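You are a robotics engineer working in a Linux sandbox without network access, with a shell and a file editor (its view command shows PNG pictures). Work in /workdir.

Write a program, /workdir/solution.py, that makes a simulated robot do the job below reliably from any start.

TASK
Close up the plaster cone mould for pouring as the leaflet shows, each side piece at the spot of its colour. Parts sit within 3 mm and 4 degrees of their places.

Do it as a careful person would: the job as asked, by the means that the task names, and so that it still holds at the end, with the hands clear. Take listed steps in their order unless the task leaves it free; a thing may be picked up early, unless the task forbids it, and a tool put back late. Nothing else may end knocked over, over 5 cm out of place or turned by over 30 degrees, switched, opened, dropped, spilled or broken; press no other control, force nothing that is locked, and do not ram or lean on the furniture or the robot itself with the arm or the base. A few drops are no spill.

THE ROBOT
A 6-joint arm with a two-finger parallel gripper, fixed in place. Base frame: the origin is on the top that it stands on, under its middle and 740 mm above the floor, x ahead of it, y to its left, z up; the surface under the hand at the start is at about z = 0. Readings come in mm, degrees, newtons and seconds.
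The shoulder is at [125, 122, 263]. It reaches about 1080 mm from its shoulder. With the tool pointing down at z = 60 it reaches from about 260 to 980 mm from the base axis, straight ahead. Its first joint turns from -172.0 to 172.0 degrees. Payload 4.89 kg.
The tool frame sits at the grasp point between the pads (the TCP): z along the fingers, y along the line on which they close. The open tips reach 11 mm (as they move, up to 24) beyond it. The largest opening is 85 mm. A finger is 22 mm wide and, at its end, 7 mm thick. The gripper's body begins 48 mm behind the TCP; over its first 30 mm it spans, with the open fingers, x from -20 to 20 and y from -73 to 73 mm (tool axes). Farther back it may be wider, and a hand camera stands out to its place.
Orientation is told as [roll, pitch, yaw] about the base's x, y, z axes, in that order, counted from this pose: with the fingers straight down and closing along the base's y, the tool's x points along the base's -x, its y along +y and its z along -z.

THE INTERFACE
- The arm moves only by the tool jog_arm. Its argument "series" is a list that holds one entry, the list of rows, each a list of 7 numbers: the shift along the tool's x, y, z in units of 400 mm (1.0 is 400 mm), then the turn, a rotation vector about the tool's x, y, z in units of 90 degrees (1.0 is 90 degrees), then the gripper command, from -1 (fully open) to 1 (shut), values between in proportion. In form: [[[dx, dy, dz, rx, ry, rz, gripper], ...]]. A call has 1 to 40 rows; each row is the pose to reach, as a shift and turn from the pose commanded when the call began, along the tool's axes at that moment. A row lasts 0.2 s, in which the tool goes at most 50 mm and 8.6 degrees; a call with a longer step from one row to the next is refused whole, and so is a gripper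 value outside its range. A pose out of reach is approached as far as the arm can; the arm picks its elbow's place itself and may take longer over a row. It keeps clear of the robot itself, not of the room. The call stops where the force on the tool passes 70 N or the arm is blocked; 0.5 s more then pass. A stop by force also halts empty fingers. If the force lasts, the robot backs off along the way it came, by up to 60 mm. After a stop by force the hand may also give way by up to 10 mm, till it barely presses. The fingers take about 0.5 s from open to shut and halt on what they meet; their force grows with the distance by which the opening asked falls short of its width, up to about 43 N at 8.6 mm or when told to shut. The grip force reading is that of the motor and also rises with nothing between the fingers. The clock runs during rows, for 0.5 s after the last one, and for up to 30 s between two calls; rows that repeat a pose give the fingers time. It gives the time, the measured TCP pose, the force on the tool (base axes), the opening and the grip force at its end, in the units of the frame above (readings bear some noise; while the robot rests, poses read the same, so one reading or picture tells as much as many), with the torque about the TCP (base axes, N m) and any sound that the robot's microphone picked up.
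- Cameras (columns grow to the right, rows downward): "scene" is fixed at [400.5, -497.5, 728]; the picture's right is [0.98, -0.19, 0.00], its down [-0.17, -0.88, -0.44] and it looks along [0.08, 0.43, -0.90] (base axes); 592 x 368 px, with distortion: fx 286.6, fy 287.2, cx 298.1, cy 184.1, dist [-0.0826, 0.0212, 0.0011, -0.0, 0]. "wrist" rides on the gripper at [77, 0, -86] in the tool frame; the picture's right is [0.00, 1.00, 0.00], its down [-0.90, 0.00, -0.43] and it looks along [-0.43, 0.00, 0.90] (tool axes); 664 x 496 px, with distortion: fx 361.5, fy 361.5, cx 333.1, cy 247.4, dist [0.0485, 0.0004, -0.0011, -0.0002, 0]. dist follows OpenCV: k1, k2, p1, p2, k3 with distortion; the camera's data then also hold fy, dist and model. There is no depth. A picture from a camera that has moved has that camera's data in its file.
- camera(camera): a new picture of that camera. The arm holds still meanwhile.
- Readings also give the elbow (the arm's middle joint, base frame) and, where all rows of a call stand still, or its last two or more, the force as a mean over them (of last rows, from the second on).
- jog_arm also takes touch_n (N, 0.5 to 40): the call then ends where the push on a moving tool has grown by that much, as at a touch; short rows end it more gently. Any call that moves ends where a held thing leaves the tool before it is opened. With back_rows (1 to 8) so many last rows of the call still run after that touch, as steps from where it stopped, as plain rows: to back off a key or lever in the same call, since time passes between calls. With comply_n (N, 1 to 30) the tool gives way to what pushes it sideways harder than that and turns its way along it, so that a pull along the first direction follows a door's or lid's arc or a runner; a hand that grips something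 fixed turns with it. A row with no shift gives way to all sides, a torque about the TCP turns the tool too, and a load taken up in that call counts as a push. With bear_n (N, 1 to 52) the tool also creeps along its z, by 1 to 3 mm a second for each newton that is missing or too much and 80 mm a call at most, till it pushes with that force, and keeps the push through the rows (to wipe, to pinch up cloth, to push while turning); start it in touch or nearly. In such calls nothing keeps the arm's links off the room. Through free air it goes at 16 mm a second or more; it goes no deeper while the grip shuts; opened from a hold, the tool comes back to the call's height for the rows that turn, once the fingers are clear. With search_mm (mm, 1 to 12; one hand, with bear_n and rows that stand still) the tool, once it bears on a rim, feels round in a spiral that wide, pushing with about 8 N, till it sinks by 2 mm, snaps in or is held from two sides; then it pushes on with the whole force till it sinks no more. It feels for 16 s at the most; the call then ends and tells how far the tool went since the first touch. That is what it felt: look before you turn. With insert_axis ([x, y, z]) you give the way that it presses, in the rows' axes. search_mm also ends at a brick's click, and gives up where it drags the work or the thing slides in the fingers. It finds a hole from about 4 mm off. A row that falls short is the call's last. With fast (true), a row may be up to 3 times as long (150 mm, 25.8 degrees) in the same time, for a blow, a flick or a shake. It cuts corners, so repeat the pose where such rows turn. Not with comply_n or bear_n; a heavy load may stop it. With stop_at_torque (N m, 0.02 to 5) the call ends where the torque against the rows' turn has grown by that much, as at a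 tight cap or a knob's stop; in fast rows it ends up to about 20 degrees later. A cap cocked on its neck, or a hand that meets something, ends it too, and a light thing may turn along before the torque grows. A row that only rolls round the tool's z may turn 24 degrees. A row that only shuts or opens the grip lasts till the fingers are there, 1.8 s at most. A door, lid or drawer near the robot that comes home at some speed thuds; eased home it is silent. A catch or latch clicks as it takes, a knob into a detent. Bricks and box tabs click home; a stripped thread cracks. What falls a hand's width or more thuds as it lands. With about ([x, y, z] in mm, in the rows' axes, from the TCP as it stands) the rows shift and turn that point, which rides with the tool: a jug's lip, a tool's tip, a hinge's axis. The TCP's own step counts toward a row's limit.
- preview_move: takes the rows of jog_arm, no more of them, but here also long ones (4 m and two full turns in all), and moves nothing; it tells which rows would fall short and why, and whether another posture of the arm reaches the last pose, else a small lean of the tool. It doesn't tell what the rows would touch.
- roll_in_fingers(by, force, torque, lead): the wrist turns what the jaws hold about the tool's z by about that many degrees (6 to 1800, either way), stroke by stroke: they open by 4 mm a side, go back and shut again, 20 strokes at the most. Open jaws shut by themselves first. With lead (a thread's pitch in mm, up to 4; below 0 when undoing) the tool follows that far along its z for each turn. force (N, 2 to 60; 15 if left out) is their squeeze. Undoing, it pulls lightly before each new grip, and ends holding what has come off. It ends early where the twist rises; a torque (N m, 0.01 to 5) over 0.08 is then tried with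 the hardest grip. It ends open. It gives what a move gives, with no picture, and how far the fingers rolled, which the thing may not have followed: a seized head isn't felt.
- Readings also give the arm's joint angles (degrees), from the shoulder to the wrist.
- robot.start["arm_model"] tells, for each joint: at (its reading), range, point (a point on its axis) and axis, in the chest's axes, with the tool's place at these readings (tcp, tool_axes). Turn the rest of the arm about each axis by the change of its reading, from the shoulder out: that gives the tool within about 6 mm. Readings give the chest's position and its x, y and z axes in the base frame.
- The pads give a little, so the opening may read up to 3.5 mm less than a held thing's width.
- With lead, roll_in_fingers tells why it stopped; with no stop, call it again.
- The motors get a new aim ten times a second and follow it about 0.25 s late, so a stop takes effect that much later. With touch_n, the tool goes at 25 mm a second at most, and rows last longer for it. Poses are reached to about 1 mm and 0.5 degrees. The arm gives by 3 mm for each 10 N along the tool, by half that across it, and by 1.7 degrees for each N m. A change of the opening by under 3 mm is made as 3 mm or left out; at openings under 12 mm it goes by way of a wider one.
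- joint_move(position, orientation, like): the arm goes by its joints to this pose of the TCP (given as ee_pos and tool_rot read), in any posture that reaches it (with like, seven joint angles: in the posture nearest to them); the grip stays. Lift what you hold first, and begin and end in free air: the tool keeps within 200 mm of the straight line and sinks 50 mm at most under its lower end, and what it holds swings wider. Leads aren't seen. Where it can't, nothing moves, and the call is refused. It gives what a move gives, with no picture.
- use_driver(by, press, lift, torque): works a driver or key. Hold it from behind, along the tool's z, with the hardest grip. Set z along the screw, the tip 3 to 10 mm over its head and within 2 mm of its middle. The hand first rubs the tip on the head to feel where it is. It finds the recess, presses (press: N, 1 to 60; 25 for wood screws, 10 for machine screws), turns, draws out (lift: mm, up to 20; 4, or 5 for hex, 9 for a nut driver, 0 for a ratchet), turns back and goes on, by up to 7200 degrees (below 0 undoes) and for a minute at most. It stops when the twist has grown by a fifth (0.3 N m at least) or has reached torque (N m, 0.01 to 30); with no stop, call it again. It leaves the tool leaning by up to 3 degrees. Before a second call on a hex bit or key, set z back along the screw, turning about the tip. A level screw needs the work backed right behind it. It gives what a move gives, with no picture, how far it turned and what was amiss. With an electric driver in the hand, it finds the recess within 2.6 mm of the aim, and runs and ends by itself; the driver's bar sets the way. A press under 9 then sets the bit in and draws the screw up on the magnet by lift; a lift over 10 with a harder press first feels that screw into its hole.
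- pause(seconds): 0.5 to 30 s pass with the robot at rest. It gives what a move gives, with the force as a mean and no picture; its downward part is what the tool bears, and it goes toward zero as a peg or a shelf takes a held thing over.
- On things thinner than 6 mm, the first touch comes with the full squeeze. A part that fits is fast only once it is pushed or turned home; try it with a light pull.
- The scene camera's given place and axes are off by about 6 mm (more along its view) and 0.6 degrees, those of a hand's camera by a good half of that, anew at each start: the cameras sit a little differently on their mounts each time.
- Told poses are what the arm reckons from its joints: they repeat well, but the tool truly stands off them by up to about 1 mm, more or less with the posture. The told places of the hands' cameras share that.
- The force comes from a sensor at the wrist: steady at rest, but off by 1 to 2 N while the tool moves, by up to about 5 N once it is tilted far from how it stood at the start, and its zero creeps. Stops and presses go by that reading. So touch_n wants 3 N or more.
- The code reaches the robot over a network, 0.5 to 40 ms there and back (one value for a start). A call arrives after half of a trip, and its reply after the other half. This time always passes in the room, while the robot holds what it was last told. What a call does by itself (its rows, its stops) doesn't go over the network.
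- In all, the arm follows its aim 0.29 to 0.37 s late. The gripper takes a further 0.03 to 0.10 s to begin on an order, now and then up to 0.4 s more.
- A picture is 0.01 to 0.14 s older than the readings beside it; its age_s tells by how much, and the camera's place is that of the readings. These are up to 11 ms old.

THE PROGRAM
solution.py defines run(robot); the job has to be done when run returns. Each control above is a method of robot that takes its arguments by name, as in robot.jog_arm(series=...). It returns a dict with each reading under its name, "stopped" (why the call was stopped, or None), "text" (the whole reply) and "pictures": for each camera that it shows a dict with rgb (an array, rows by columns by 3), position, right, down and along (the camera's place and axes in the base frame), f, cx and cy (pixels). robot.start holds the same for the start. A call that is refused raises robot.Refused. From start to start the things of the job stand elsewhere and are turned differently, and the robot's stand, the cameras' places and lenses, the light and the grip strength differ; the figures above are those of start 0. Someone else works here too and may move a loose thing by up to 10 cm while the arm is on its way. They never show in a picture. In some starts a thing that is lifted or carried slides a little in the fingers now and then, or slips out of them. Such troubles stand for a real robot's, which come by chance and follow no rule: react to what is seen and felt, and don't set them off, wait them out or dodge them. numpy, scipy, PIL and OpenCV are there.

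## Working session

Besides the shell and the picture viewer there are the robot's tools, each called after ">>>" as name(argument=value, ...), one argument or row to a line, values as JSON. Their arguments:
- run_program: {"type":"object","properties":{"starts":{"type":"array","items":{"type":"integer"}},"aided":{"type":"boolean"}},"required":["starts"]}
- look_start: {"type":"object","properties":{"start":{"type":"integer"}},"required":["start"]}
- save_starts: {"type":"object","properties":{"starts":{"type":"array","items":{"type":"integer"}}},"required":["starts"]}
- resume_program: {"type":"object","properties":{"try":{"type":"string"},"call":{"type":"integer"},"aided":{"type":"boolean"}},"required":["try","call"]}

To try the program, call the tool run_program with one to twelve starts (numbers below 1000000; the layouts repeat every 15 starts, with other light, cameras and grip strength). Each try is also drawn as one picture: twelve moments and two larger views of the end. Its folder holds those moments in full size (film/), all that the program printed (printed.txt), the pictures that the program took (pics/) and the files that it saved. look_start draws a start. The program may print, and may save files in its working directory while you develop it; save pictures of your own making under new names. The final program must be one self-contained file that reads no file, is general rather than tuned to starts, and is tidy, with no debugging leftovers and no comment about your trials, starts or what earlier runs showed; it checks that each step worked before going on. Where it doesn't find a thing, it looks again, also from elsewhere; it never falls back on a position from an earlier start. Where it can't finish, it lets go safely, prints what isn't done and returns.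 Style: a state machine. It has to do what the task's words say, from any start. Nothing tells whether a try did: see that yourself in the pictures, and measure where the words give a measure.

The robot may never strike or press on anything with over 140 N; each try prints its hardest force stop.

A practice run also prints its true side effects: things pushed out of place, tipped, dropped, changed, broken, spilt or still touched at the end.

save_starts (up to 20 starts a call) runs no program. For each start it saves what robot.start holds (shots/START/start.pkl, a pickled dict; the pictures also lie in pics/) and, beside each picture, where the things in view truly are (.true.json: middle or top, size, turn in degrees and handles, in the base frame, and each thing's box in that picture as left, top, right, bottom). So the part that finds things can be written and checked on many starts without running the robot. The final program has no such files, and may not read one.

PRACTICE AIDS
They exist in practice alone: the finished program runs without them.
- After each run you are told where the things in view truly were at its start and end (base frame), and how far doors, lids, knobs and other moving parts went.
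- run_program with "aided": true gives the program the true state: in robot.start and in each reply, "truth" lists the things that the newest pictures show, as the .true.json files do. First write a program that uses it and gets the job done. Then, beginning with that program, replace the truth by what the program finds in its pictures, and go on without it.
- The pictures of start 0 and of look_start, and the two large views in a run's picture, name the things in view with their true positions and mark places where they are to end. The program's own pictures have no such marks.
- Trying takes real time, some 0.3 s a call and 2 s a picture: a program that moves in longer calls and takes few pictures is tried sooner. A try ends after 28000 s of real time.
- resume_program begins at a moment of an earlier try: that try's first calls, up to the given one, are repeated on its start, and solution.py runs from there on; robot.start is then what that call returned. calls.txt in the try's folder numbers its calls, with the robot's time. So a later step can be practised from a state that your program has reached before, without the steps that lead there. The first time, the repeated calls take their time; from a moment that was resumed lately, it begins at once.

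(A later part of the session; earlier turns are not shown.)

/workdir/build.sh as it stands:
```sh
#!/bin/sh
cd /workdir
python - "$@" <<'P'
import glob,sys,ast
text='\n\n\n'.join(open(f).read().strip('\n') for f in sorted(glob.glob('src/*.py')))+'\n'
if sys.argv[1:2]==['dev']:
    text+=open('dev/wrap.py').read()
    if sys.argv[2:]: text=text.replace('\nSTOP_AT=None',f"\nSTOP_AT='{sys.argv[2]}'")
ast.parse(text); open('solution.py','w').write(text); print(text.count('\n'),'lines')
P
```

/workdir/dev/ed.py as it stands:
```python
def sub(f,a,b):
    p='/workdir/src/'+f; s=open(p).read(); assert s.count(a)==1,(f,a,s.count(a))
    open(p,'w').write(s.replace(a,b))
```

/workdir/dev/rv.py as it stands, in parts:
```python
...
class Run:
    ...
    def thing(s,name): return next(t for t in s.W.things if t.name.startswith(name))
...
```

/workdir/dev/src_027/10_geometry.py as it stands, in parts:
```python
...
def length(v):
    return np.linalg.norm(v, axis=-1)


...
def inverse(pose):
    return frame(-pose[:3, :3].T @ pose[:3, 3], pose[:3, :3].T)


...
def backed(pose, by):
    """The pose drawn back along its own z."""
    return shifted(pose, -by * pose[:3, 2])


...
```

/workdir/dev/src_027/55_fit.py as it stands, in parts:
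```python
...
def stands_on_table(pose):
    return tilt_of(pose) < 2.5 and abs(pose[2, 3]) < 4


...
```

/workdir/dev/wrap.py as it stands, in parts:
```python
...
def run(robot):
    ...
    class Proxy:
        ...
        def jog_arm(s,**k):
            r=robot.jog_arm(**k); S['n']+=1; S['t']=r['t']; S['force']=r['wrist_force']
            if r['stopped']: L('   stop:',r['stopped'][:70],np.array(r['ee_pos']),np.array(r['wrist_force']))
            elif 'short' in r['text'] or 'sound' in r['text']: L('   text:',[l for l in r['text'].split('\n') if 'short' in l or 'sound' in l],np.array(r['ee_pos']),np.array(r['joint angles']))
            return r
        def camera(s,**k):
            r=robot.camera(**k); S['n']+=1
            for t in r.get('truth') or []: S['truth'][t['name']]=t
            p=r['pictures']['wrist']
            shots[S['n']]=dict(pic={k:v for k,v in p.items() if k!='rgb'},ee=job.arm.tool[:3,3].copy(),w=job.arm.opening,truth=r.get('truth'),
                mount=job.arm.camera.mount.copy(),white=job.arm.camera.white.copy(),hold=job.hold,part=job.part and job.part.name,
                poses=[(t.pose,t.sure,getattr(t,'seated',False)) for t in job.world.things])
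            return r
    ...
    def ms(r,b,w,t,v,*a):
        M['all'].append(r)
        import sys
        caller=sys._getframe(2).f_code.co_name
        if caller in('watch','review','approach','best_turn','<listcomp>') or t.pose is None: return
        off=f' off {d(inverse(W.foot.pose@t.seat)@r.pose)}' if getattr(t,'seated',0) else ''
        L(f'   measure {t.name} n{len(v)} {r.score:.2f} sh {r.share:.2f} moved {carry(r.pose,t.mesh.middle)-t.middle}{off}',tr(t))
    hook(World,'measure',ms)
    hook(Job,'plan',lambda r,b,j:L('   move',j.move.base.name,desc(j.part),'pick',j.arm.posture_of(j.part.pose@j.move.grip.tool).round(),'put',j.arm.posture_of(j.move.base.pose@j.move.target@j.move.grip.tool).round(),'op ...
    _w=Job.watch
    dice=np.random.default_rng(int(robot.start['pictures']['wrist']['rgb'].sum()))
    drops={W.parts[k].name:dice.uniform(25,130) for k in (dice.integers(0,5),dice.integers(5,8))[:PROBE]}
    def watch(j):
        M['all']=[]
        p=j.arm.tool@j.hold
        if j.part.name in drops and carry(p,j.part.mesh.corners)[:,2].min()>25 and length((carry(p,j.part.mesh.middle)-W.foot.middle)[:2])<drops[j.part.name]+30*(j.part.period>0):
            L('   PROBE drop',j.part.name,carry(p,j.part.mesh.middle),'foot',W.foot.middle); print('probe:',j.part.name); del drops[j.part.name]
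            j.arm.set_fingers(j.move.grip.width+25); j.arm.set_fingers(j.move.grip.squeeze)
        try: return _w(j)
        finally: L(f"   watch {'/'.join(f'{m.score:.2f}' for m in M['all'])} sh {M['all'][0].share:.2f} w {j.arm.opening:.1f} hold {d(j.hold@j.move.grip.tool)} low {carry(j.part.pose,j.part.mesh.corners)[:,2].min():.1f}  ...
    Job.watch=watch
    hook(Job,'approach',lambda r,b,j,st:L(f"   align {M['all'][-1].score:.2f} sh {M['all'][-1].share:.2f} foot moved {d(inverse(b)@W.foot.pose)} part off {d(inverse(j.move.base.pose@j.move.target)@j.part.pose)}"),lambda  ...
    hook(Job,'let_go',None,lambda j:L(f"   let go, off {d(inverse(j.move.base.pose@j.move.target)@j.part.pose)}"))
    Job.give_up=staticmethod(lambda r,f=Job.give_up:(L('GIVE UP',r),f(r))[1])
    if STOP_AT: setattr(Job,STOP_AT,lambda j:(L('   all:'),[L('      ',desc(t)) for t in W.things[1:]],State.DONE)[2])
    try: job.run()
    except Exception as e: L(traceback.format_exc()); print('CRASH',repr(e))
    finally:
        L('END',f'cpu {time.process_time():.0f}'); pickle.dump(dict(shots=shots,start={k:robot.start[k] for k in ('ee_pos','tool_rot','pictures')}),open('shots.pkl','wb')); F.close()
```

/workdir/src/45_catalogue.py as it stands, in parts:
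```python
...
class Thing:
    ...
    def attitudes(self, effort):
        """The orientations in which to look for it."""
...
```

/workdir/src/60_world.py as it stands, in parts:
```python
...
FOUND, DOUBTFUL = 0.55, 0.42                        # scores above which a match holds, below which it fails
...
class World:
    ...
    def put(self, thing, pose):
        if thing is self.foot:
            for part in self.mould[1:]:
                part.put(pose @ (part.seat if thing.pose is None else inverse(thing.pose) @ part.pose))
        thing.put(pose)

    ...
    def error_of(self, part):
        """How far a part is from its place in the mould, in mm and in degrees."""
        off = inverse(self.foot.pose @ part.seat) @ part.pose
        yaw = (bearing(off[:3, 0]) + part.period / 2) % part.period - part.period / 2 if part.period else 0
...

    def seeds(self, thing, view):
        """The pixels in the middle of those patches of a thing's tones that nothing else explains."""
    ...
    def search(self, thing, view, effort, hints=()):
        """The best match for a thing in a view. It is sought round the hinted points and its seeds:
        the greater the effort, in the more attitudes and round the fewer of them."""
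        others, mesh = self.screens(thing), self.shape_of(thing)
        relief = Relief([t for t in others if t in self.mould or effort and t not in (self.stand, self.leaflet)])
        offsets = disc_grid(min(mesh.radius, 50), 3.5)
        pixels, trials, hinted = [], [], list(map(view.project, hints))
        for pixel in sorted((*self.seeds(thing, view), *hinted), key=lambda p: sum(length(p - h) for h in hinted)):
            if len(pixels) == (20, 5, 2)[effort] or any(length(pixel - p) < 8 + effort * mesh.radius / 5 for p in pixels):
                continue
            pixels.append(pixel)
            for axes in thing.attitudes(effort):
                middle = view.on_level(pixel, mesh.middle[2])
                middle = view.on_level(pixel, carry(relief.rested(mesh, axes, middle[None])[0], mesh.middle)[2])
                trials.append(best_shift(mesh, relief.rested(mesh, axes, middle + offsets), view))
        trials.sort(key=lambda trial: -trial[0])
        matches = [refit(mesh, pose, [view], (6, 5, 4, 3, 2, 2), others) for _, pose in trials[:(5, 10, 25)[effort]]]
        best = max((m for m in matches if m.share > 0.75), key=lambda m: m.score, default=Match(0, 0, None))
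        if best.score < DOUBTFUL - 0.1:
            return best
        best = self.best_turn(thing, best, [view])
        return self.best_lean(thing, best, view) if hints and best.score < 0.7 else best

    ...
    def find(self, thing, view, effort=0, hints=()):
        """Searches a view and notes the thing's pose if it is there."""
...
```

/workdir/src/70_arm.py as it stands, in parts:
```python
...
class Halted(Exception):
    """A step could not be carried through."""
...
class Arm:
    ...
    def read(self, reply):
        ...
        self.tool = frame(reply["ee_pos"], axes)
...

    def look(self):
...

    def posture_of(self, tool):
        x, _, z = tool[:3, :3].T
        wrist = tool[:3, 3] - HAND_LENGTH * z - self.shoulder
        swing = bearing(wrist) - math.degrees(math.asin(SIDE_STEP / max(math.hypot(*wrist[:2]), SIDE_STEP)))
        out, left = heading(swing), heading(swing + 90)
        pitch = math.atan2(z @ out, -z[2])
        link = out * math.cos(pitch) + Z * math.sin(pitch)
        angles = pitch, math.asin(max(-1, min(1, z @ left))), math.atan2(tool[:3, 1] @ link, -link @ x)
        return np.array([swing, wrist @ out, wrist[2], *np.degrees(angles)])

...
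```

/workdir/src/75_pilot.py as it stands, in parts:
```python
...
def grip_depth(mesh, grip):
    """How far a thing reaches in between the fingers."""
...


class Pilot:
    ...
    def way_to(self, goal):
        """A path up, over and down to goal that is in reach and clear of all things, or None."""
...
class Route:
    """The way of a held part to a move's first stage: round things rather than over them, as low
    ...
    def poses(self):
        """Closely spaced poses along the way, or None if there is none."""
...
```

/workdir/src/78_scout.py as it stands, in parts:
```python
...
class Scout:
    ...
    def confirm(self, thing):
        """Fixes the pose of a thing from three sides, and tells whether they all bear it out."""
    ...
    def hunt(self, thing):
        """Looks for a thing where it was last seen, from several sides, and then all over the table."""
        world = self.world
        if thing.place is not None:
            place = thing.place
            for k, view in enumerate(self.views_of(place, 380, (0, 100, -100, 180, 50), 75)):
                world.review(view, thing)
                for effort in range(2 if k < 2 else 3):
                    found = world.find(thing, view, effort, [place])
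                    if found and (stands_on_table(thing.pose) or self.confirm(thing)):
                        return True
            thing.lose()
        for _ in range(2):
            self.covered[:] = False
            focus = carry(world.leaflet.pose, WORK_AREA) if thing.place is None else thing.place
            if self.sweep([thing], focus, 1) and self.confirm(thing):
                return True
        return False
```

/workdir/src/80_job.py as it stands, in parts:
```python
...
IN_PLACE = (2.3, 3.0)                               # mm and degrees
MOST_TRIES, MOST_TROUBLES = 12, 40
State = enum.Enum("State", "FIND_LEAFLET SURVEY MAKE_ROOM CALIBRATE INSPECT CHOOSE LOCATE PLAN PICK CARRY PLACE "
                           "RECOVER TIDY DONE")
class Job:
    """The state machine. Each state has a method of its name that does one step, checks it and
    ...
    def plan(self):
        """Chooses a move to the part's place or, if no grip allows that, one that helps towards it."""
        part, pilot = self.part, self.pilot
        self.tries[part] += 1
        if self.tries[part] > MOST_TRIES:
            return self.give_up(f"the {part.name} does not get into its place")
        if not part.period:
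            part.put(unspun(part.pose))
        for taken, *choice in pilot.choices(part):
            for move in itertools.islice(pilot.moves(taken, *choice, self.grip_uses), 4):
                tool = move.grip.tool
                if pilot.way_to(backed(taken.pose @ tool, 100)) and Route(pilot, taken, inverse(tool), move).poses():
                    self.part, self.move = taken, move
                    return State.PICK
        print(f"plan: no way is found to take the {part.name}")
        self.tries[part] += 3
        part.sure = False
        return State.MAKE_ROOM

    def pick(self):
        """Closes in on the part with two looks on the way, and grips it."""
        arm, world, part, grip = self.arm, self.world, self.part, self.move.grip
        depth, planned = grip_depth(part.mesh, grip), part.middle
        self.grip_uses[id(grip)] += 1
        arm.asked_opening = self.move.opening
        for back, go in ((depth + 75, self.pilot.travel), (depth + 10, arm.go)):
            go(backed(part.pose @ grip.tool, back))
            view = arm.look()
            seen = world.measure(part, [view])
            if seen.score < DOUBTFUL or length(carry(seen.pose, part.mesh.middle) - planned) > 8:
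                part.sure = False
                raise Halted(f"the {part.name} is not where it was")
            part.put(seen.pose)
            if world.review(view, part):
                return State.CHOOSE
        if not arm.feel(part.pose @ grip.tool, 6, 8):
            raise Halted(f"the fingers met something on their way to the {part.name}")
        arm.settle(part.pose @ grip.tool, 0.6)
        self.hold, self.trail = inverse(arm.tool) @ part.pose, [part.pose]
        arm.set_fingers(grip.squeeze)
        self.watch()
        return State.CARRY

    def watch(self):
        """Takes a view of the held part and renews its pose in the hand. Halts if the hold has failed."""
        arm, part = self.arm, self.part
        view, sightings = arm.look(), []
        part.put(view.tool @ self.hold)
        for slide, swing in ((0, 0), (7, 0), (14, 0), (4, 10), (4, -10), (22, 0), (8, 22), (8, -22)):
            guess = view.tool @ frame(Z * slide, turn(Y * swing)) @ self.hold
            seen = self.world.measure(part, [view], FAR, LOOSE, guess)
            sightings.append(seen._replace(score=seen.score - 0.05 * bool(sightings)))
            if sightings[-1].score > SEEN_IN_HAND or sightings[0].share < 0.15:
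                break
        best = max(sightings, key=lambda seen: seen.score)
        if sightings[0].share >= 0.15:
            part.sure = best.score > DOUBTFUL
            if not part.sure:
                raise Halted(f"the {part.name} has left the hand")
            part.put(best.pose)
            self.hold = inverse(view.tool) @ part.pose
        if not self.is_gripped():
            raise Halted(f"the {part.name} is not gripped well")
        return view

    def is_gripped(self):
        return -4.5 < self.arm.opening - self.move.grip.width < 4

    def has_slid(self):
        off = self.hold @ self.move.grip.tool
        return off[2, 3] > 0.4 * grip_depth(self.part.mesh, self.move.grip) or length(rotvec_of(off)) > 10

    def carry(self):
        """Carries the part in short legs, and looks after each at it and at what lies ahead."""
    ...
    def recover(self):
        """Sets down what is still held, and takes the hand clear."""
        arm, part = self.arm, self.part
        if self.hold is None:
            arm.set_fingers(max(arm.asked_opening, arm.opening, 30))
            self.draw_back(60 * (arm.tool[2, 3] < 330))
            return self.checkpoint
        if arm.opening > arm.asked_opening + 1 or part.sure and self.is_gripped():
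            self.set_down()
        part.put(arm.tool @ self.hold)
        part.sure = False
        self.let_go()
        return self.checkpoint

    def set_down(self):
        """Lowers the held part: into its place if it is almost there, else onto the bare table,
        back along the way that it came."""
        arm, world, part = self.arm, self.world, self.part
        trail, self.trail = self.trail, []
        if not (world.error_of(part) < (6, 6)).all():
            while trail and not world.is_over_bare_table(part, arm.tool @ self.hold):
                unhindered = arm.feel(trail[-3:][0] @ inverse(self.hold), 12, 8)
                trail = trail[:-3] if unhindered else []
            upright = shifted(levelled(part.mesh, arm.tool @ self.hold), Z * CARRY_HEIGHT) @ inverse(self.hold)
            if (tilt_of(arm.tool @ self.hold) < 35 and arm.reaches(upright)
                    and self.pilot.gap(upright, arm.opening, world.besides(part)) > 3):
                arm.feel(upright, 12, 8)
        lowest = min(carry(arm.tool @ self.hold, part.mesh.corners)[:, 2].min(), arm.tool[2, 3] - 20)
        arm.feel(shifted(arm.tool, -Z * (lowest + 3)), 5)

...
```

```bash
cd /workdir/runs && grep -n 'stop:' 030_start218/log.txt | grep -v 'touched\|touch' | cut -c1-200; grep -n -B4 -A8 'no way for the funnel' 030_start217/log.txt | cut -c1-240; grep -n 'move ' 030_start220/log.txt | cut -c1-260
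```

```text
61:[ 74   147s]    stop: stopped in row 5: the force on the tool changed by as much as was aske [ 428.2 -369.2   55.5] [0.3 0.5 1.1]
85:[ 97   178s]    stop: stopped in row 4: the force on the tool changed by as much as was aske [ 250.9 -237.    99.8] [ 0.3  1.5 -2.4]
124:[146   232s]    stop: stopped in row 6: the force on the tool changed by as much as was aske [ 457.8 -341.1  112.2] [ 0.7  0.7 -2.8]
146:[168   258s]    stop: stopped in row 6: the held thing left the tool; the commanded pose is  [ 535.3 -277.8  117.1] [ 0.4 -0.5  1.8]
149:[169   260s]    stop: stopped in row 2: the force on the tool passed its limit at 70 N (the  [ 539.8 -278.4  119. ] [0.9 0.2 0.7]
150:[170   261s]    stop: stopped in row 2: the force on the tool changed by as much as was aske [ 539.7 -278.5  119. ] [0.7 0.5 1.2]
151:[171   262s]    stop: stopped in row 2: the force on the tool changed by as much as was aske [ 539.6 -278.4  119. ] [0.4 0.3 1.2]
191:[210   304s]    stop: stopped in row 6: the force on the tool changed by as much as was aske [ 401.9 -337.5  113.1] [-0.1 -0.2 -2.1]
232:[257   353s]    stop: stopped in row 5: the force on the tool changed by as much as was aske [ 397.7 -396.8  113.8] [1.2 1.3 0.3]
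262:[287   389s]    stop: stopped in row 3: the force on the tool changed by as much as was aske [ 388.2 -476.1  118.5] [0.2 0.3 1.1]
263:[288   390s]    stop: stopped in row 2: the force on the tool changed by as much as was aske [ 388.6 -476.3  117.7] [ 0.5 -0.1 -1.5]
264:[289   391s]    stop: stopped in row 2: the force on the tool changed by as much as was aske [ 388.6 -476.5  117.8] [1.  0.5 0.3]
297:[324   432s]    stop: stopped in row 5: the force on the tool changed by as much as was aske [ 454.  -398.9  113.9] [-0.2  0.7 -2.3]
422:[470   667s]    stop: stopped in row 5: the force on the tool changed by as much as was aske [ 429.  -369.1  159.9] [0.4 0.5 0.9]
467:[510   715s]    stop: stopped in row 11: the force on the tool changed by as much as was ask [ 428.2 -369.5  193. ] [ 0.2  0.1 -0.1]
369-[434   546s]    measure funnel n1 0.82 sh 1.00 moved [-0.6 -0.   1.4]  true [634.0, -261.0, 17.0] -12.0 68
370-[434   546s]    review: block [ 769.6 -384.8   15.9] yaw -0.1 tilt 0.0 true [770.0, -385.0, 16.0] 0.0 0 False
371-[438   550s]    watch 0.69 sh 0.82 w 57.7 hold [0.2 0.3 0.5] [-0.2 -2.  -0.1] low -1.0 at [ 633.6 -261.3   18.1]  true [634.0, -262.0, 17.0] -12.0 68 Fz 0.5
372-[438   550s] CARRY funnel cpu 78
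373:[438   550s]   HALT in carry : there is no way for the funnel
374-[438   550s] RECOVER funnel cpu 78
375-[439   552s]    let go, off [-171.5  -46.8 -120.3] [68.3 18.2 26.4]
376-[441   555s] INSPECT funnel cpu 78
377-[443   558s]    look_at [ 633.7 -261.4   18.1] (380,) [-38. 576. 267.  -5.  -2. -18.]
378-[443   558s]    review: block [ 768.9 -384.7   15.9] yaw -0.1 tilt 0.0 true [770.0, -385.0, 16.0] 0.0 0 True
379-[443   558s]    search funnel e1 0.65 [ 634.4 -261.1   15.2] tilt 69  true [634.0, -262.0, 17.0] -12.0 68
380-[445   562s]    look_at [ 634.4 -261.1   15.2] (260,) [-37. 620. 151.  -1.   6.  83.]
381-[447   566s]    look_at [ 634.4 -261.1   15.2] (260,) [-36. 620. 151.  -5.  -2. -17.]
47:[ 52   128s]    move foot tip insert [ 551.3 -491.3   12. ] yaw 1.7 tilt 0.0 true [551.0, -492.0, 12.0] -29.0 0 pick [-56. 682.  13.  -0.  -0. 122.] put [-48. 524.  34.  -0.   0. 119.] open 48 cost 0
82:[ 88   171s]    move foot red piece [ 343.  -275.7   47.7] yaw 37.2 tilt 0.0 true [343.0, -276.0, 48.0] 37.0 0 pick [-64. 364.  64.  -0.  -0. 124.] put [-47. 489.  92.   0.   0. 105.] open 54 cost 0
105:[110   207s]    move foot red piece [ 348.5 -272.    47.7] yaw 36.5 tilt 0.0 true [349.0, -272.0, 48.0] 37.0 0 pick [-63. 366.  64.  -0.  -0. -54.] put [-47. 489.  92.   0.   0. -75.] open 54 cost 0
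137:[144   245s]    move foot blue piece [ 658.8 -459.6   47.6] yaw -124.0 tilt 0.0 true [659.0, -460.0, 48.0] -124.0 0 pick [ -47.  750.   64.   -0.    0. -148.] put [-52. 506.  92.   0.   0.   9.] open 54 cost 0
185:[194   294s]    move foot yellow piece [ 668.6 -221.    47.7] yaw -121.0 tilt 0.0 true [669.0, -221.0, 48.0] -121.0 0 pick [-32. 633.  64.  -0.  -0. -46.] put [-49. 558.  92.   0.  -0. 103.] open 54 cost 0
224:[242   391s]    move robot's stand yellow piece [ 634.3 -443.    25.8] yaw -114.4 tilt 89.9 true [634.0, -443.0, 25.0] 84.0 90 pick [-44. 826. -20. -28. -13. 144.] put [-21. 797. -99. -34. -53. -49.] open 63 cost 0
243:[256   422s]    move robot's stand yellow piece [ 634.  -443.2   25.5] yaw -117.9 tilt 89.9 true [634.0, -443.0, 25.0] 84.0 90 pick [-44. 826. -21. -28. -13. 144.] put [-21. 797. -99. -34. -53. -49.] open 63 cost 0
261:[270   452s]    move robot's stand yellow piece [ 634.2 -443.3   25.4] yaw -118.0 tilt 89.9 true [634.0, -443.0, 25.0] 84.0 90 pick [-44. 826. -21. -28. -13. 144.] put [-21. 797. -99. -34. -53. -49.] open 63 cost 0
280:[284   483s]    move robot's stand yellow piece [ 634.2 -443.1   25.6] yaw -90.8 tilt 90.0 true [634.0, -443.0, 25.0] 84.0 90 pick [-44. 826. -21. -28. -14. 144.] put [-21. 797. -99. -34. -53. -49.] open 63 cost 0
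299:[298   514s]    move robot's stand yellow piece [ 634.3 -443.1   25.3] yaw -134.8 tilt 89.9 true [634.0, -443.0, 25.0] 84.0 90 pick [-44. 826. -21. -28. -13. 144.] put [-21. 797. -99. -34. -53. -49.] open 63 cost 0
317:[312   545s]    move robot's stand yellow piece [ 634.2 -443.1   25.8] yaw -98.4 tilt 90.0 true [634.0, -443.0, 25.0] 84.0 90 pick [-50. 719.  13.  -4.   5. 136.] put [-32. 694.  12.  -5.   4. 128.] open 63 cost 0
341:[344   587s]    move robot's stand yellow piece [ 722.4 -222.    25.5] yaw -85.9 tilt 89.9 true [723.0, -222.0, 25.0] 110.0 90 pick [-32. 694.  13.  -5.   4. -52.] put [-32. 644.  12.  -5.   4. -52.] open 63 cost 0
362:[372   625s]    move robot's stand yellow piece [ 677.8 -200.9   25.5] yaw -68.0 tilt 90.0 true [678.0, -201.0, 25.0] 110.0 90 pick [-22. 774. -46. -35. -22. 143.] put [-42. 650. -63.   2.  50.  93.] open 63 cost 0
389:[405   666s]    move foot yellow piece [ 765.7 -200.7   47.7] yaw -139.7 tilt 0.0 true [766.0, -200.0, 48.0] -139.0 0 pick [-25. 717.  63.   2.  -5. -20.] put [-49. 580.  91.  -5.   1. 102.] open 54 cost 0
427:[452   711s]    move foot green piece [ 464.4 -450.4   47.6] yaw -11.3 tilt 0.0 true [465.0, -451.0, 48.0] -11.0 0 pick [-61. 595.  64.  -0.  -0.  86.] put [-44. 543.  93.   0.   0.  18.] open 54 cost 0
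469:[494   756s]    move foot hoop [ 101.  -330.2    9.1] yaw 117.2 tilt 0.0 true [101.0, -331.0, 9.0] -62.0 0 pick [-99. 372.   7.  -0.  -0. -37.] put [ -42.  507.   85.    0.   -0. -115.] open 34 cost 0
507:[538   806s]    move foot hoop [ 366.7 -213.6    9.7] yaw 15.0 tilt 0.0 true [433.0, -238.0, 145.0] 64.0 0 pick [-67. 307.  11.   0.   0.  98.] put [-54. 547.  89.  -0.  -0.  53.] open 34 cost 6
551:[577   854s]    move foot cover [ 889.1 -231.1   17.9] yaw 1.8 tilt 0.0 true [889.0, -231.0, 18.0] 66.0 0 pick [-25. 850.  22.  -0.   0.  64.] put [-48. 523. 139.  -0.   0.  58.] open 62 cost 0
585:[621   899s]    move foot funnel [ 855.3 -405.5   31. ] yaw 0.5 tilt 0.0 true [856.0, -406.0, 31.0] 82.0 0 pick [-34. 846.  41.   9.  -4.  25.] put [-46. 492. 168.   9.  -5.  31.] open 76 cost 0
```

```bash
cd /workdir/dev && python - <<'E'
from ed import sub
sub('70_arm.py','''    def posture_of(self, tool):''','''    def wait(self):
        self.read(self.robot.pause(seconds=0.5))

    def posture_of(self, tool):''')
sub('80_job.py','''                tool = move.grip.tool
                if pilot.way_to(backed(taken.pose @ tool, 100)) and Route(pilot, taken, inverse(tool), move).poses():
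                    self.part, self.move = taken, move
                    return State.PICK
''','''                above = backed(taken.pose @ move.grip.tool, grip_depth(taken.mesh, move.grip) + STAND_OFF)
                if pilot.way_to(above) and Route(pilot, taken, inverse(move.grip.tool), move).poses():
                    self.part, self.move = taken, move
                    return State.PICK
            self.arm.wait()
''')
sub('80_job.py','''((depth + 75, self.pilot.travel)''','''((depth + STAND_OFF, self.pilot.travel)''')
sub('80_job.py','''MOST_TRIES, MOST_TROUBLES = 12, 40
''','''STAND_OFF = 75                                      # the fingertips' distance from a part at the first close look
MOST_TRIES, MOST_TROUBLES = 12, 40
''')
sub('80_job.py','''    def watch(self):
        """Takes a view of the held part and renews its pose in the hand. Halts if the hold has failed."""
        arm, part = self.arm, self.part
        view, sightings = arm.look(), []
''','''    def look_at_held(self):
        """Takes a view of the held part and renews its pose in the hand, or notes that it isn't there."""
        part, view, sightings = self.part, self.arm.look(), []
''')
sub('80_job.py','''        if sightings[0].share >= 0.15:
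            part.sure = best.score > DOUBTFUL
            if not part.sure:
                raise Halted(f"the {part.name} has left the hand")
            part.put(best.pose)
            self.hold = inverse(view.tool) @ part.pose
        if not self.is_gripped():
            raise Halted(f"the {part.name} is not gripped well")
        return view
''','''        if sightings[0].share >= 0.15:
            part.sure = best.score > DOUBTFUL
            if part.sure:
                part.put(best.pose)
                self.hold = inverse(view.tool) @ part.pose
        return view

    def watch(self):
        """A view of the held part; halts if the hold has failed."""
        view = self.look_at_held()
        if not self.part.sure:
            raise Halted(f"the {self.part.name} has left the hand")
        if not self.is_gripped():
            raise Halted(f"the {self.part.name} is not gripped well")
        return view
''')
sub('80_job.py','''        if arm.opening > arm.asked_opening + 1 or part.sure and self.is_gripped():
            self.set_down()
''','''        arm.wait()
        if part.sure:
            self.look_at_held()
        if arm.opening > arm.asked_opening + 1 or part.sure and self.is_gripped():
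            self.set_down()
''')
sub('80_job.py','''        """Lowers the held part: into its place if it is almost there, else onto the bare table,
        back along the way that it came."""
        arm, world, part = self.arm, self.world, self.part
        trail, self.trail = self.trail, []
        if not (world.error_of(part) < (6, 6)).all():
''','''        """Lowers the held part. If it is seen to hang in the hand and isn't almost in its place, it
        is first taken back over the bare table, along the way that it came."""
        arm, world, part = self.arm, self.world, self.part
        trail, self.trail = self.trail, []
        hangs = part.sure and carry(part.pose, part.mesh.corners)[:, 2].min() > 2
        if hangs and not (world.error_of(part) < (6, 6)).all():
''')
sub('78_scout.py','''                for effort in range(2 if k < 2 else 3):
                    found = world.find(thing, view, effort, [place])
                    if found and (stands_on_table(thing.pose) or self.confirm(thing)):
                        return True
''','''                for effort in range(2 if k < 2 else 3):
                    found = world.find(thing, view, effort, [place])
                    if found and (stands_on_table(thing.pose) or self.confirm(thing)):
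                        return True
                    self.arm.wait()
''')
s=open('wrap.py').read()
s=s.replace("""np.array(r['ee_pos']),np.array(r['wrist_force']))
            elif""","""np.array(r['ee_pos']),np.array(r['wrist_force']),'w',r['grip_width'])
            elif""")
s=s.replace("""        def camera(s,**k):""","""        def pause(s,**k):
            r=robot.pause(**k); S['n']+=1; S['t']=r['t']; S['force']=r['wrist_force']; return r
        def camera(s,**k):""")
s=s.replace("_w=Job.watch","_w=Job.look_at_held").replace("Job.watch=watch","Job.look_at_held=watch").replace("if caller in('watch',","if caller in('look_at_held','<genexpr>',")
open('wrap.py','w').write(s)
E
cd .. && ./build.sh dev && awk 'length>120{print FILENAME": "FNR}' src/*.py; sed -n '/def recover/,/def tidy/p' src/80_job.py
```

```text
2037 lines
src/60_world.py: 137
    def recover(self):
        """Sets down what is still held, and takes the hand clear."""
        arm, part = self.arm, self.part
        if self.hold is None:
            arm.set_fingers(max(arm.asked_opening, arm.opening, 30))
            self.draw_back(60 * (arm.tool[2, 3] < 330))
            return self.checkpoint
        arm.wait()
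        if part.sure:
            self.look_at_held()
        if arm.opening > arm.asked_opening + 1 or part.sure and self.is_gripped():
            self.set_down()
        part.put(arm.tool @ self.hold)
        part.sure = False
        self.let_go()
        return self.checkpoint

    def set_down(self):
        """Lowers the held part. If it is seen to hang in the hand and isn't almost in its place, it
        is first taken back over the bare table, along the way that it came."""
        arm, world, part = self.arm, self.world, self.part
        trail, self.trail = self.trail, []
        hangs = part.sure and carry(part.pose, part.mesh.corners)[:, 2].min() > 2
        if hangs and not (world.error_of(part) < (6, 6)).all():
            while trail and not world.is_over_bare_table(part, arm.tool @ self.hold):
                unhindered = arm.feel(trail[-3:][0] @ inverse(self.hold), 12, 8)
                trail = trail[:-3] if unhindered else []
            upright = shifted(levelled(part.mesh, arm.tool @ self.hold), Z * CARRY_HEIGHT) @ inverse(self.hold)
            if (tilt_of(arm.tool @ self.hold) < 35 and arm.reaches(upright)
                    and self.pilot.gap(upright, arm.opening, world.besides(part)) > 3):
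                arm.feel(upright, 12, 8)
        lowest = min(carry(arm.tool @ self.hold, part.mesh.corners)[:, 2].min(), arm.tool[2, 3] - 20)
        arm.feel(shifted(arm.tool, -Z * (lowest + 3)), 5)

    def tidy(self):
```

```bash
cd /workdir/dev && python - <<'E'
from ed import sub
sub('80_job.py','''        """Lowers the held part. If it is seen to hang in the hand and isn't almost in its place, it
        is first taken back over the bare table, along the way that it came."""''','''        """Lowers the held part. If it hangs in the hand and isn't almost in its place, it is first
        taken back over the bare table, along the way that it came."""''')
sub('80_job.py','''hangs = part.sure and carry(''','''hangs = (part.sure or self.is_gripped()) and carry(''')
sub('60_world.py','''        pixels, trials, hinted = [], [], list(map(view.project, hints))
        for pixel in sorted((*self.seeds(thing, view), *hinted), key=lambda p: sum(length(p - h) for h in hinted)):
            if len(pixels) == (20, 5, 2)[effort] or any(length(pixel - p) < 8 + effort * mesh.radius / 5 for p in pixels):
                continue
            pixels.append(pixel)
            for axes in thing.attitudes(effort):
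''','''        pixels, trials, hinted = [], [], list(map(view.project, hints))
        for pixel in sorted((*self.seeds(thing, view), *hinted), key=lambda p: sum(length(p - h) for h in hinted)):
            if all(length(pixel - other) > 8 + effort * mesh.radius / 5 for other in pixels):
                pixels.append(pixel)
        for pixel in pixels[:(40, 5, 2)[effort]]:
            for axes in thing.attitudes(effort):
''')
E
cd .. && ./build.sh dev && sed -n '/def search(/,/def find(/p' src/60_world.py
```

```text
2037 lines
    def search(self, thing, view, effort, hints=()):
        """The best match for a thing in a view. It is sought round the hinted points and its seeds:
        the greater the effort, in the more attitudes and round the fewer of them."""
        others, mesh = self.screens(thing), self.shape_of(thing)
        relief = Relief([t for t in others if t in self.mould or effort and t not in (self.stand, self.leaflet)])
        offsets = disc_grid(min(mesh.radius, 50), 3.5)
        pixels, trials, hinted = [], [], list(map(view.project, hints))
        for pixel in sorted((*self.seeds(thing, view), *hinted), key=lambda p: sum(length(p - h) for h in hinted)):
            if all(length(pixel - other) > 8 + effort * mesh.radius / 5 for other in pixels):
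                pixels.append(pixel)
        for pixel in pixels[:(40, 5, 2)[effort]]:
            for axes in thing.attitudes(effort):
                middle = view.on_level(pixel, mesh.middle[2])
                middle = view.on_level(pixel, carry(relief.rested(mesh, axes, middle[None])[0], mesh.middle)[2])
                trials.append(best_shift(mesh, relief.rested(mesh, axes, middle + offsets), view))
        trials.sort(key=lambda trial: -trial[0])
        matches = [refit(mesh, pose, [view], (6, 5, 4, 3, 2, 2), others) for _, pose in trials[:(5, 10, 25)[effort]]]
        best = max((m for m in matches if m.share > 0.75), key=lambda m: m.score, default=Match(0, 0, None))
        if best.score < DOUBTFUL - 0.1:
            return best
        best = self.best_turn(thing, best, [view])
        return self.best_lean(thing, best, view) if hints and best.score < 0.7 else best

    def best_lean(self, thing, seen, view):
        """A match, or a much better one in which the thing leans a little to some side."""
        top = frame(carry(seen.pose, thing.mesh.middle) + Z * thing.mesh.radius / 2)
        guesses = (top @ frame(axes=turn(heading(side) * 14)) @ inverse(top) @ seen.pose for side in range(0, 360, 45))
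        leaning = max((self.measure(thing, [view], FAR, LOOSE, guess) for guess in guesses), key=lambda m: m.score)
        return leaning if leaning.score > seen.score + 0.15 and leaning.share > 0.75 else seen

    def best_turn(self, thing, seen, views):
        """The best of a match and those of its quarter turns that have much the same outline."""
        guesses = [seen.pose @ frame(axes=turn(Z * yaw)) for yaw in thing.lookalikes]
        return max([seen] + [self.measure(thing, views, NEAR, None, guess) for guess in guesses], key=lambda m: m.score)

    def find(self, thing, view, effort=0, hints=()):
```

>>> run_program(
  starts=[221,222,223,224,225,226,227,228,229,230,231,232],
  aided=true,
)

```text
start 221: the program ran to its end; ended at 528 s after 417 calls; force stops 0; side effects: none; picture: runs/031_start221/film.png
truly, at the start (base frame, mm): mould foot middle [437.0, -337.0, 18.0], turned -173.0 degrees; mould tip insert middle [740.0, -204.0, 12.0], turned 72.0 degrees; red spotted mould piece middle [397.0, -161.0, 48.0], turned 114.0 degrees; blue spotted mould piece middle [525.0, -171.0, 48.0], turned -144.0 degrees; yellow spotted mould piece middle [726.0, -79.0, 48.0], turned 145.0 degrees; green spotted mould piece middle [226.0, -226.0, 48.0], turned -84.0 degrees; mould hoop middle [150.0, -379.0, 9.0], turned -49.0 degrees; mould cover middle [858.0, -205.0, 18.0], turned 141.0 degrees; pouring funnel middle [633.0, -345.0, 31.0], turned -108.0 degrees; leaflet middle [450.0, 15.0, 133.0], turned -7.0 degrees; plaster cone cast middle [870.0, 40.0, 49.0], turned 0.0 degrees
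truly, at the end (base frame, mm): mould foot middle [437.0, -337.0, 18.0], turned -173.0 degrees; red spotted mould piece middle [417.0, -360.0, 76.0], turned -172.0 degrees; blue spotted mould piece middle [465.0, -355.0, 76.0], turned -172.0 degrees; yellow spotted mould piece middle [458.0, -309.0, 76.0], turned -172.0 degrees; green spotted mould piece middle [411.0, -315.0, 76.0], turned -172.0 degrees; mould hoop middle [436.0, -338.0, 87.0], turned 7.0 degrees; mould cover middle [436.0, -339.0, 135.0], turned 107.0 degrees; pouring funnel middle [436.0, -339.0, 158.0], turned -115.0 degrees; leaflet middle [449.0, 16.0, 133.0], turned -7.0 degrees
The mould is closed.

start 222: the program ran to its end; ended at 506 s after 405 calls; force stops 0; side effects: none; picture: runs/031_start222/film.png
truly, at the start (base frame, mm): mould foot middle [484.0, -378.0, 18.0], turned 179.0 degrees; mould tip insert middle [447.0, -242.0, 12.0], turned 129.0 degrees; red spotted mould piece middle [323.0, -206.0, 48.0], turned 67.0 degrees; blue spotted mould piece middle [682.0, -333.0, 48.0], turned -13.0 degrees; yellow spotted mould piece middle [735.0, -106.0, 48.0], turned 156.0 degrees; green spotted mould piece middle [279.0, -381.0, 48.0], turned -56.0 degrees; mould hoop middle [106.0, -311.0, 9.0], turned 159.0 degrees; mould cover middle [914.0, -382.0, 18.0], turned 166.0 degrees; pouring funnel middle [707.0, -457.0, 31.0], turned -153.0 degrees; leaflet middle [459.0, -13.0, 133.0], turned 1.0 degrees
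truly, at the end (base frame, mm): mould foot middle [484.0, -378.0, 18.0], turned 179.0 degrees; red spotted mould piece middle [460.0, -397.0, 76.0], turned 179.0 degrees; blue spotted mould piece middle [509.0, -399.0, 76.0], turned 179.0 degrees; yellow spotted mould piece middle [510.0, -353.0, 76.0], turned 179.0 degrees; green spotted mould piece middle [462.0, -352.0, 76.0], turned 179.0 degrees; mould hoop middle [484.0, -379.0, 87.0], turned 179.0 degrees; mould cover middle [484.0, -378.0, 135.0], turned 131.0 degrees; pouring funnel middle [484.0, -378.0, 158.0], turned -169.0 degrees; leaflet middle [459.0, -9.0, 133.0], turned 1.0 degrees
The mould is closed.

start 223: the program ran to its end; ended at 527 s after 413 calls; force stops 0; side effects: none; picture: runs/031_start223/film.png
truly, at the start (base frame, mm): mould foot middle [271.0, 472.0, 18.0], turned 101.0 degrees; mould tip insert middle [427.0, 518.0, 12.0], turned 20.0 degrees; red spotted mould piece middle [232.0, 265.0, 48.0], turned 177.0 degrees; blue spotted mould piece middle [307.0, 664.0, 48.0], turned 36.0 degrees; yellow spotted mould piece middle [226.0, 637.0, 48.0], turned -83.0 degrees; green spotted mould piece middle [336.0, 244.0, 48.0], turned 33.0 degrees; mould hoop middle [357.0, 45.0, 9.0], turned 71.0 degrees; mould cover middle [185.0, 800.0, 18.0], turned -99.0 degrees; pouring funnel middle [442.0, 702.0, 17.0], turned -178.0 degrees; leaflet middle [-4.0, 454.0, 133.0], turned 107.0 degrees
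truly, at the end (base frame, mm): mould foot middle [271.0, 472.0, 18.0], turned 101.0 degrees; red spotted mould piece middle [248.0, 491.0, 76.0], turned 101.0 degrees; blue spotted mould piece middle [257.0, 443.0, 76.0], turned 102.0 degrees; yellow spotted mould piece middle [301.0, 453.0, 76.0], turned 102.0 degrees; green spotted mould piece middle [292.0, 500.0, 76.0], turned 102.0 degrees; mould hoop middle [271.0, 473.0, 87.0], turned 102.0 degrees; mould cover middle [271.0, 473.0, 135.0], turned -118.0 degrees; pouring funnel middle [271.0, 473.0, 158.0], turned -155.0 degrees; leaflet middle [-4.0, 454.0, 133.0], turned 107.0 degrees
pick: the blue piece is not where it was
The mould is closed.

start 224: the program ran to its end; ended at 559 s after 458 calls; force stops 0; side effects: none; picture: runs/031_start224/film.png
truly, at the start (base frame, mm): mould foot middle [476.0, -355.0, 18.0], turned 94.0 degrees; mould tip insert middle [241.0, -408.0, 12.0], turned -4.0 degrees; red spotted mould piece middle [274.0, -262.0, 48.0], turned -129.0 degrees; blue spotted mould piece middle [627.0, -353.0, 48.0], turned -137.0 degrees; yellow spotted mould piece middle [650.0, -205.0, 48.0], turned -54.0 degrees; green spotted mould piece middle [313.0, -418.0, 48.0], turned 63.0 degrees; mould hoop middle [102.0, -355.0, 9.0], turned -145.0 degrees; mould cover middle [889.0, -336.0, 18.0], turned -42.0 degrees; pouring funnel middle [741.0, -263.0, 31.0], turned -134.0 degrees; plaster cone cast middle [870.0, -10.0, 49.0], turned 0.0 degrees; plaster cone cast middle [970.0, 40.0, 49.0], turned 0.0 degrees; leaflet middle [454.0, -32.0, 133.0], turned 7.0 degrees
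truly, at the end (base frame, mm): mould foot middle [476.0, -355.0, 18.0], turned 94.0 degrees; red spotted mould piece middle [455.0, -333.0, 76.0], turned 93.0 degrees; blue spotted mould piece middle [458.0, -382.0, 76.0], turned 94.0 degrees; yellow spotted mould piece middle [504.0, -379.0, 76.0], turned 94.0 degrees; green spotted mould piece middle [501.0, -330.0, 76.0], turned 93.0 degrees; mould hoop middle [476.0, -355.0, 87.0], turned -87.0 degrees; mould cover middle [476.0, -355.0, 135.0], turned -71.0 degrees; pouring funnel middle [476.0, -355.0, 158.0], turned -161.0 degrees; leaflet middle [454.0, -30.0, 133.0], turned 7.0 degrees
pick: the red piece is not where it was
The mould is closed.

start 225: the program ran to its end; ended at 539 s after 402 calls; force stops 0; side effects: none; picture: runs/031_start225/film.png
truly, at the start (base frame, mm): mould foot middle [436.0, -413.0, 18.0], turned -173.0 degrees; mould tip insert middle [771.0, -205.0, 12.0], turned -60.0 degrees; red spotted mould piece middle [269.0, -304.0, 48.0], turned -79.0 degrees; blue spotted mould piece middle [596.0, -445.0, 48.0], turned -45.0 degrees; yellow spotted mould piece middle [690.0, -259.0, 48.0], turned -152.0 degrees; green spotted mould piece middle [290.0, -435.0, 48.0], turned -153.0 degrees; mould hoop middle [91.0, -403.0, 9.0], turned -49.0 degrees; mould cover middle [926.0, -334.0, 18.0], turned -109.0 degrees; pouring funnel middle [602.0, -262.0, 31.0], turned 98.0 degrees; plaster cone cast middle [870.0, -10.0, 49.0], turned 0.0 degrees; plaster cone cast middle [970.0, 40.0, 49.0], turned 0.0 degrees; leaflet middle [437.0, -30.0, 133.0], turned 8.0 degrees
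truly, at the end (base frame, mm): mould foot middle [436.0, -413.0, 18.0], turned -173.0 degrees; red spotted mould piece middle [415.0, -435.0, 76.0], turned -174.0 degrees; blue spotted mould piece middle [464.0, -430.0, 76.0], turned -173.0 degrees; green spotted mould piece middle [409.0, -389.0, 76.0], turned -174.0 degrees; mould hoop middle [436.0, -413.0, 87.0], turned 6.0 degrees; mould cover middle [435.0, -413.0, 135.0], turned -140.0 degrees; pouring funnel middle [435.0, -413.0, 158.0], turned 76.0 degrees; leaflet middle [443.0, -30.0, 133.0], turned 8.0 degrees
The mould is closed.

start 226: the program ran to its end; ended at 528 s after 422 calls; force stops 0; side effects: none; picture: runs/031_start226/film.png
truly, at the start (base frame, mm): mould foot middle [532.0, 31.0, 18.0], turned -60.0 degrees; mould tip insert middle [759.0, 230.0, 12.0], turned 133.0 degrees; red spotted mould piece middle [355.0, -22.0, 48.0], turned 95.0 degrees; blue spotted mould piece middle [715.0, 102.0, 48.0], turned 80.0 degrees; yellow spotted mould piece middle [572.0, 258.0, 48.0], turned 122.0 degrees; green spotted mould piece middle [523.0, -179.0, 48.0], turned 72.0 degrees; mould hoop middle [301.0, -191.0, 9.0], turned 4.0 degrees; mould cover middle [714.0, 331.0, 18.0], turned 6.0 degrees; pouring funnel middle [844.0, 194.0, 31.0], turned 180.0 degrees; drilled block middle [805.0, 155.0, 16.0], turned 64.0 degrees; leaflet middle [385.0, 317.0, 133.0], turned 38.0 degrees
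truly, at the end (base frame, mm): mould foot middle [532.0, 31.0, 18.0], turned -60.0 degrees; red spotted mould piece middle [561.0, 21.0, 76.0], turned -61.0 degrees; blue spotted mould piece middle [537.0, 63.0, 76.0], turned -60.0 degrees; yellow spotted mould piece middle [498.0, 41.0, 76.0], turned -60.0 degrees; green spotted mould piece middle [521.0, -1.0, 76.0], turned -60.0 degrees; mould hoop middle [533.0, 31.0, 87.0], turned 120.0 degrees; mould cover middle [533.0, 31.0, 135.0], turned -30.0 degrees; pouring funnel middle [533.0, 31.0, 158.0], turned 171.0 degrees; leaflet middle [385.0, 317.0, 133.0], turned 38.0 degrees
carry: the hoop has slid in the fingers
The mould is closed.

start 227: the program ran to its end; ended at 705 s after 440 calls; force stops 0; side effects: none; picture: runs/031_start227/film.png
truly, at the start (base frame, mm): mould foot middle [564.0, -454.0, 18.0], turned -88.0 degrees; mould tip insert middle [525.0, -270.0, 12.0], turned -100.0 degrees; red spotted mould piece middle [452.0, -306.0, 48.0], turned 114.0 degrees; blue spotted mould piece middle [645.0, -255.0, 48.0], turned -114.0 degrees; yellow spotted mould piece middle [784.0, -253.0, 48.0], turned 91.0 degrees; green spotted mould piece middle [324.0, -389.0, 48.0], turned 132.0 degrees; mould hoop middle [168.0, -430.0, 9.0], turned 127.0 degrees; mould cover middle [932.0, -220.0, 18.0], turned 73.0 degrees; pouring funnel middle [890.0, -434.0, 31.0], turned 138.0 degrees; leaflet middle [481.0, -34.0, 133.0], turned -9.0 degrees; plaster cone cast middle [870.0, -10.0, 49.0], turned 0.0 degrees
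truly, at the end (base frame, mm): mould foot middle [564.0, -454.0, 18.0], turned -88.0 degrees; red spotted mould piece middle [584.0, -476.0, 76.0], turned -88.0 degrees; yellow spotted mould piece middle [537.0, -430.0, 76.0], turned -87.0 degrees; green spotted mould piece middle [539.0, -478.0, 76.0], turned -88.0 degrees; mould hoop middle [565.0, -454.0, 87.0], turned 93.0 degrees; mould cover middle [564.0, -454.0, 135.0], turned 44.0 degrees; pouring funnel middle [565.0, -455.0, 158.0], turned 116.0 degrees; drilled block middle [770.0, -435.0, 16.0], turned 0.0 degrees
The mould is closed.

start 228: the program ran to its end; ended at 855 s after 496 calls; force stops 0; side effects: none; picture: runs/031_start228/film.png
truly, at the start (base frame, mm): mould foot middle [284.0, 296.0, 18.0], turned -84.0 degrees; mould tip insert middle [416.0, 544.0, 12.0], turned 46.0 degrees; red spotted mould piece middle [319.0, 124.0, 48.0], turned -137.0 degrees; blue spotted mould piece middle [310.0, 505.0, 48.0], turned -27.0 degrees; yellow spotted mould piece middle [194.0, 570.0, 48.0], turned -92.0 degrees; green spotted mould piece middle [450.0, 242.0, 48.0], turned 16.0 degrees; mould hoop middle [256.0, -19.0, 9.0], turned 155.0 degrees; mould cover middle [255.0, 760.0, 18.0], turned -51.0 degrees; pouring funnel middle [440.0, 462.0, 31.0], turned -173.0 degrees
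truly, at the end (base frame, mm): mould foot middle [284.0, 296.0, 18.0], turned -84.0 degrees; red spotted mould piece middle [306.0, 276.0, 76.0], turned -84.0 degrees; blue spotted mould piece middle [302.0, 323.0, 76.0], turned -84.0 degrees; yellow spotted mould piece middle [257.0, 318.0, 76.0], turned -84.0 degrees; green spotted mould piece middle [262.0, 271.0, 76.0], turned -84.0 degrees; mould hoop middle [285.0, 296.0, 87.0], turned -84.0 degrees; mould cover middle [255.0, 760.0, 18.0], turned -51.0 degrees; pouring funnel middle [440.0, 462.0, 31.0], turned -173.0 degrees; plaster cone cast middle [-90.0, 870.0, 49.0], turned 90.0 degrees; plaster cone cast middle [-40.0, 770.0, 49.0], turned 90.0 degrees; leaflet middle [-20.0, 434.0, 133.0], turned 96.0 degrees
place: the hoop does not go home
Giving up: the hoop is not to be seen.
Not done: hoop, cover, funnel not in place.

start 229: the program ran to its end; ended at 819 s after 382 calls; force stops 0; side effects: none; picture: runs/031_start229/film.png
truly, at the start (base frame, mm): mould foot middle [455.0, -359.0, 18.0], turned 4.0 degrees; mould tip insert middle [366.0, -508.0, 12.0], turned 97.0 degrees; red spotted mould piece middle [238.0, -258.0, 48.0], turned 56.0 degrees; blue spotted mould piece middle [658.0, -312.0, 48.0], turned -86.0 degrees; yellow spotted mould piece middle [570.0, -203.0, 48.0], turned -91.0 degrees; green spotted mould piece middle [290.0, -424.0, 48.0], turned -149.0 degrees; mould hoop middle [74.0, -414.0, 9.0], turned 68.0 degrees; mould cover middle [826.0, -319.0, 18.0], turned 139.0 degrees; pouring funnel middle [732.0, -136.0, 31.0], turned 9.0 degrees; leaflet middle [438.0, -44.0, 133.0], turned 6.0 degrees; plaster cone cast middle [870.0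, -10.0, 49.0], turned 0.0 degrees; plaster cone cast middle [970.0, 40.0, 49.0], turned 0.0 degrees
truly, at the end (base frame, mm): mould foot middle [455.0, -359.0, 18.0], turned 4.0 degrees; mould tip insert middle [456.0, -358.0, 32.0], turned 120.0 degrees; red spotted mould piece middle [477.0, -338.0, 76.0], turned 4.0 degrees; blue spotted mould piece middle [428.0, -340.0, 76.0], turned 4.0 degrees; yellow spotted mould piece middle [432.0, -386.0, 76.0], turned 4.0 degrees; green spotted mould piece middle [290.0, -424.0, 48.0], turned -149.0 degrees; mould hoop middle [74.0, -414.0, 9.0], turned 68.0 degrees; mould cover middle [826.0, -319.0, 18.0], turned 139.0 degrees; pouring funnel middle [732.0, -136.0, 31.0], turned 9.0 degrees; leaflet middle [438.0, -44.0, 133.0], turned 6.0 degrees
Giving up: the tip insert is not to be seen.
Not done: tip insert, red piece, yellow piece, green piece, hoop, cover, funnel not in place.

start 230: the simulator could not run this start; take another

start 231: the program ran to its end; ended at 562 s after 458 calls; force stops 0; side effects: none; picture: runs/031_start231/film.png
truly, at the start (base frame, mm): mould foot middle [555.0, -29.0, 18.0], turned 57.0 degrees; mould tip insert middle [641.0, 171.0, 12.0], turned -93.0 degrees; red spotted mould piece middle [343.0, -91.0, 48.0], turned 130.0 degrees; blue spotted mould piece middle [734.0, 96.0, 48.0], turned 2.0 degrees; yellow spotted mould piece middle [616.0, 247.0, 48.0], turned 77.0 degrees; green spotted mould piece middle [465.0, -192.0, 48.0], turned 22.0 degrees; mould hoop middle [297.0, -267.0, 9.0], turned 29.0 degrees; mould cover middle [803.0, 412.0, 18.0], turned 97.0 degrees; pouring funnel middle [906.0, 196.0, 31.0],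 turned 19.0 degrees; leaflet middle [412.0, 328.0, 133.0], turned 46.0 degrees; drilled block middle [817.0, 202.0, 16.0], turned 45.0 degrees
truly, at the end (base frame, mm): mould foot middle [555.0, -29.0, 18.0], turned 57.0 degrees; red spotted mould piece middle [551.0, 1.0, 76.0], turned 57.0 degrees; blue spotted mould piece middle [524.0, -39.0, 76.0], turned 57.0 degrees; yellow spotted mould piece middle [562.0, -65.0, 76.0], turned 57.0 degrees; green spotted mould piece middle [589.0, -24.0, 76.0], turned 57.0 degrees; mould hoop middle [555.0, -28.0, 87.0], turned 57.0 degrees; mould cover middle [555.0, -28.0, 135.0], turned 51.0 degrees; pouring funnel middle [555.0, -28.0, 158.0], turned 1.0 degrees
The mould is closed.

start 232: the program ran to its end; ended at 464 s after 364 calls; force stops 0; side effects: none; picture: runs/031_start232/film.png
truly, at the start (base frame, mm): mould foot middle [486.0, -350.0, 18.0], turned -84.0 degrees; mould tip insert middle [436.0, -213.0, 12.0], turned -155.0 degrees; red spotted mould piece middle [337.0, -186.0, 48.0], turned 118.0 degrees; blue spotted mould piece middle [690.0, -232.0, 48.0], turned -136.0 degrees; yellow spotted mould piece middle [549.0, -179.0, 48.0], turned 29.0 degrees; green spotted mould piece middle [314.0, -443.0, 48.0], turned 59.0 degrees; mould hoop middle [185.0, -270.0, 9.0], turned 70.0 degrees; mould cover middle [802.0, -273.0, 18.0], turned -112.0 degrees; pouring funnel middle [665.0, -368.0, 31.0], turned 64.0 degrees
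truly, at the end (base frame, mm): mould foot middle [486.0, -350.0, 18.0], turned -84.0 degrees; red spotted mould piece middle [507.0, -369.0, 76.0], turned -84.0 degrees; yellow spotted mould piece middle [458.0, -326.0, 76.0], turned -84.0 degrees; green spotted mould piece middle [463.0, -374.0, 76.0], turned -84.0 degrees; mould hoop middle [487.0, -348.0, 87.0], turned 96.0 degrees; mould cover middle [486.0, -349.0, 135.0], turned -132.0 degrees; pouring funnel middle [486.0, -349.0, 158.0], turned 54.0 degrees; leaflet middle [496.0, 2.0, 133.0], turned -1.0 degrees
The mould is closed.
```

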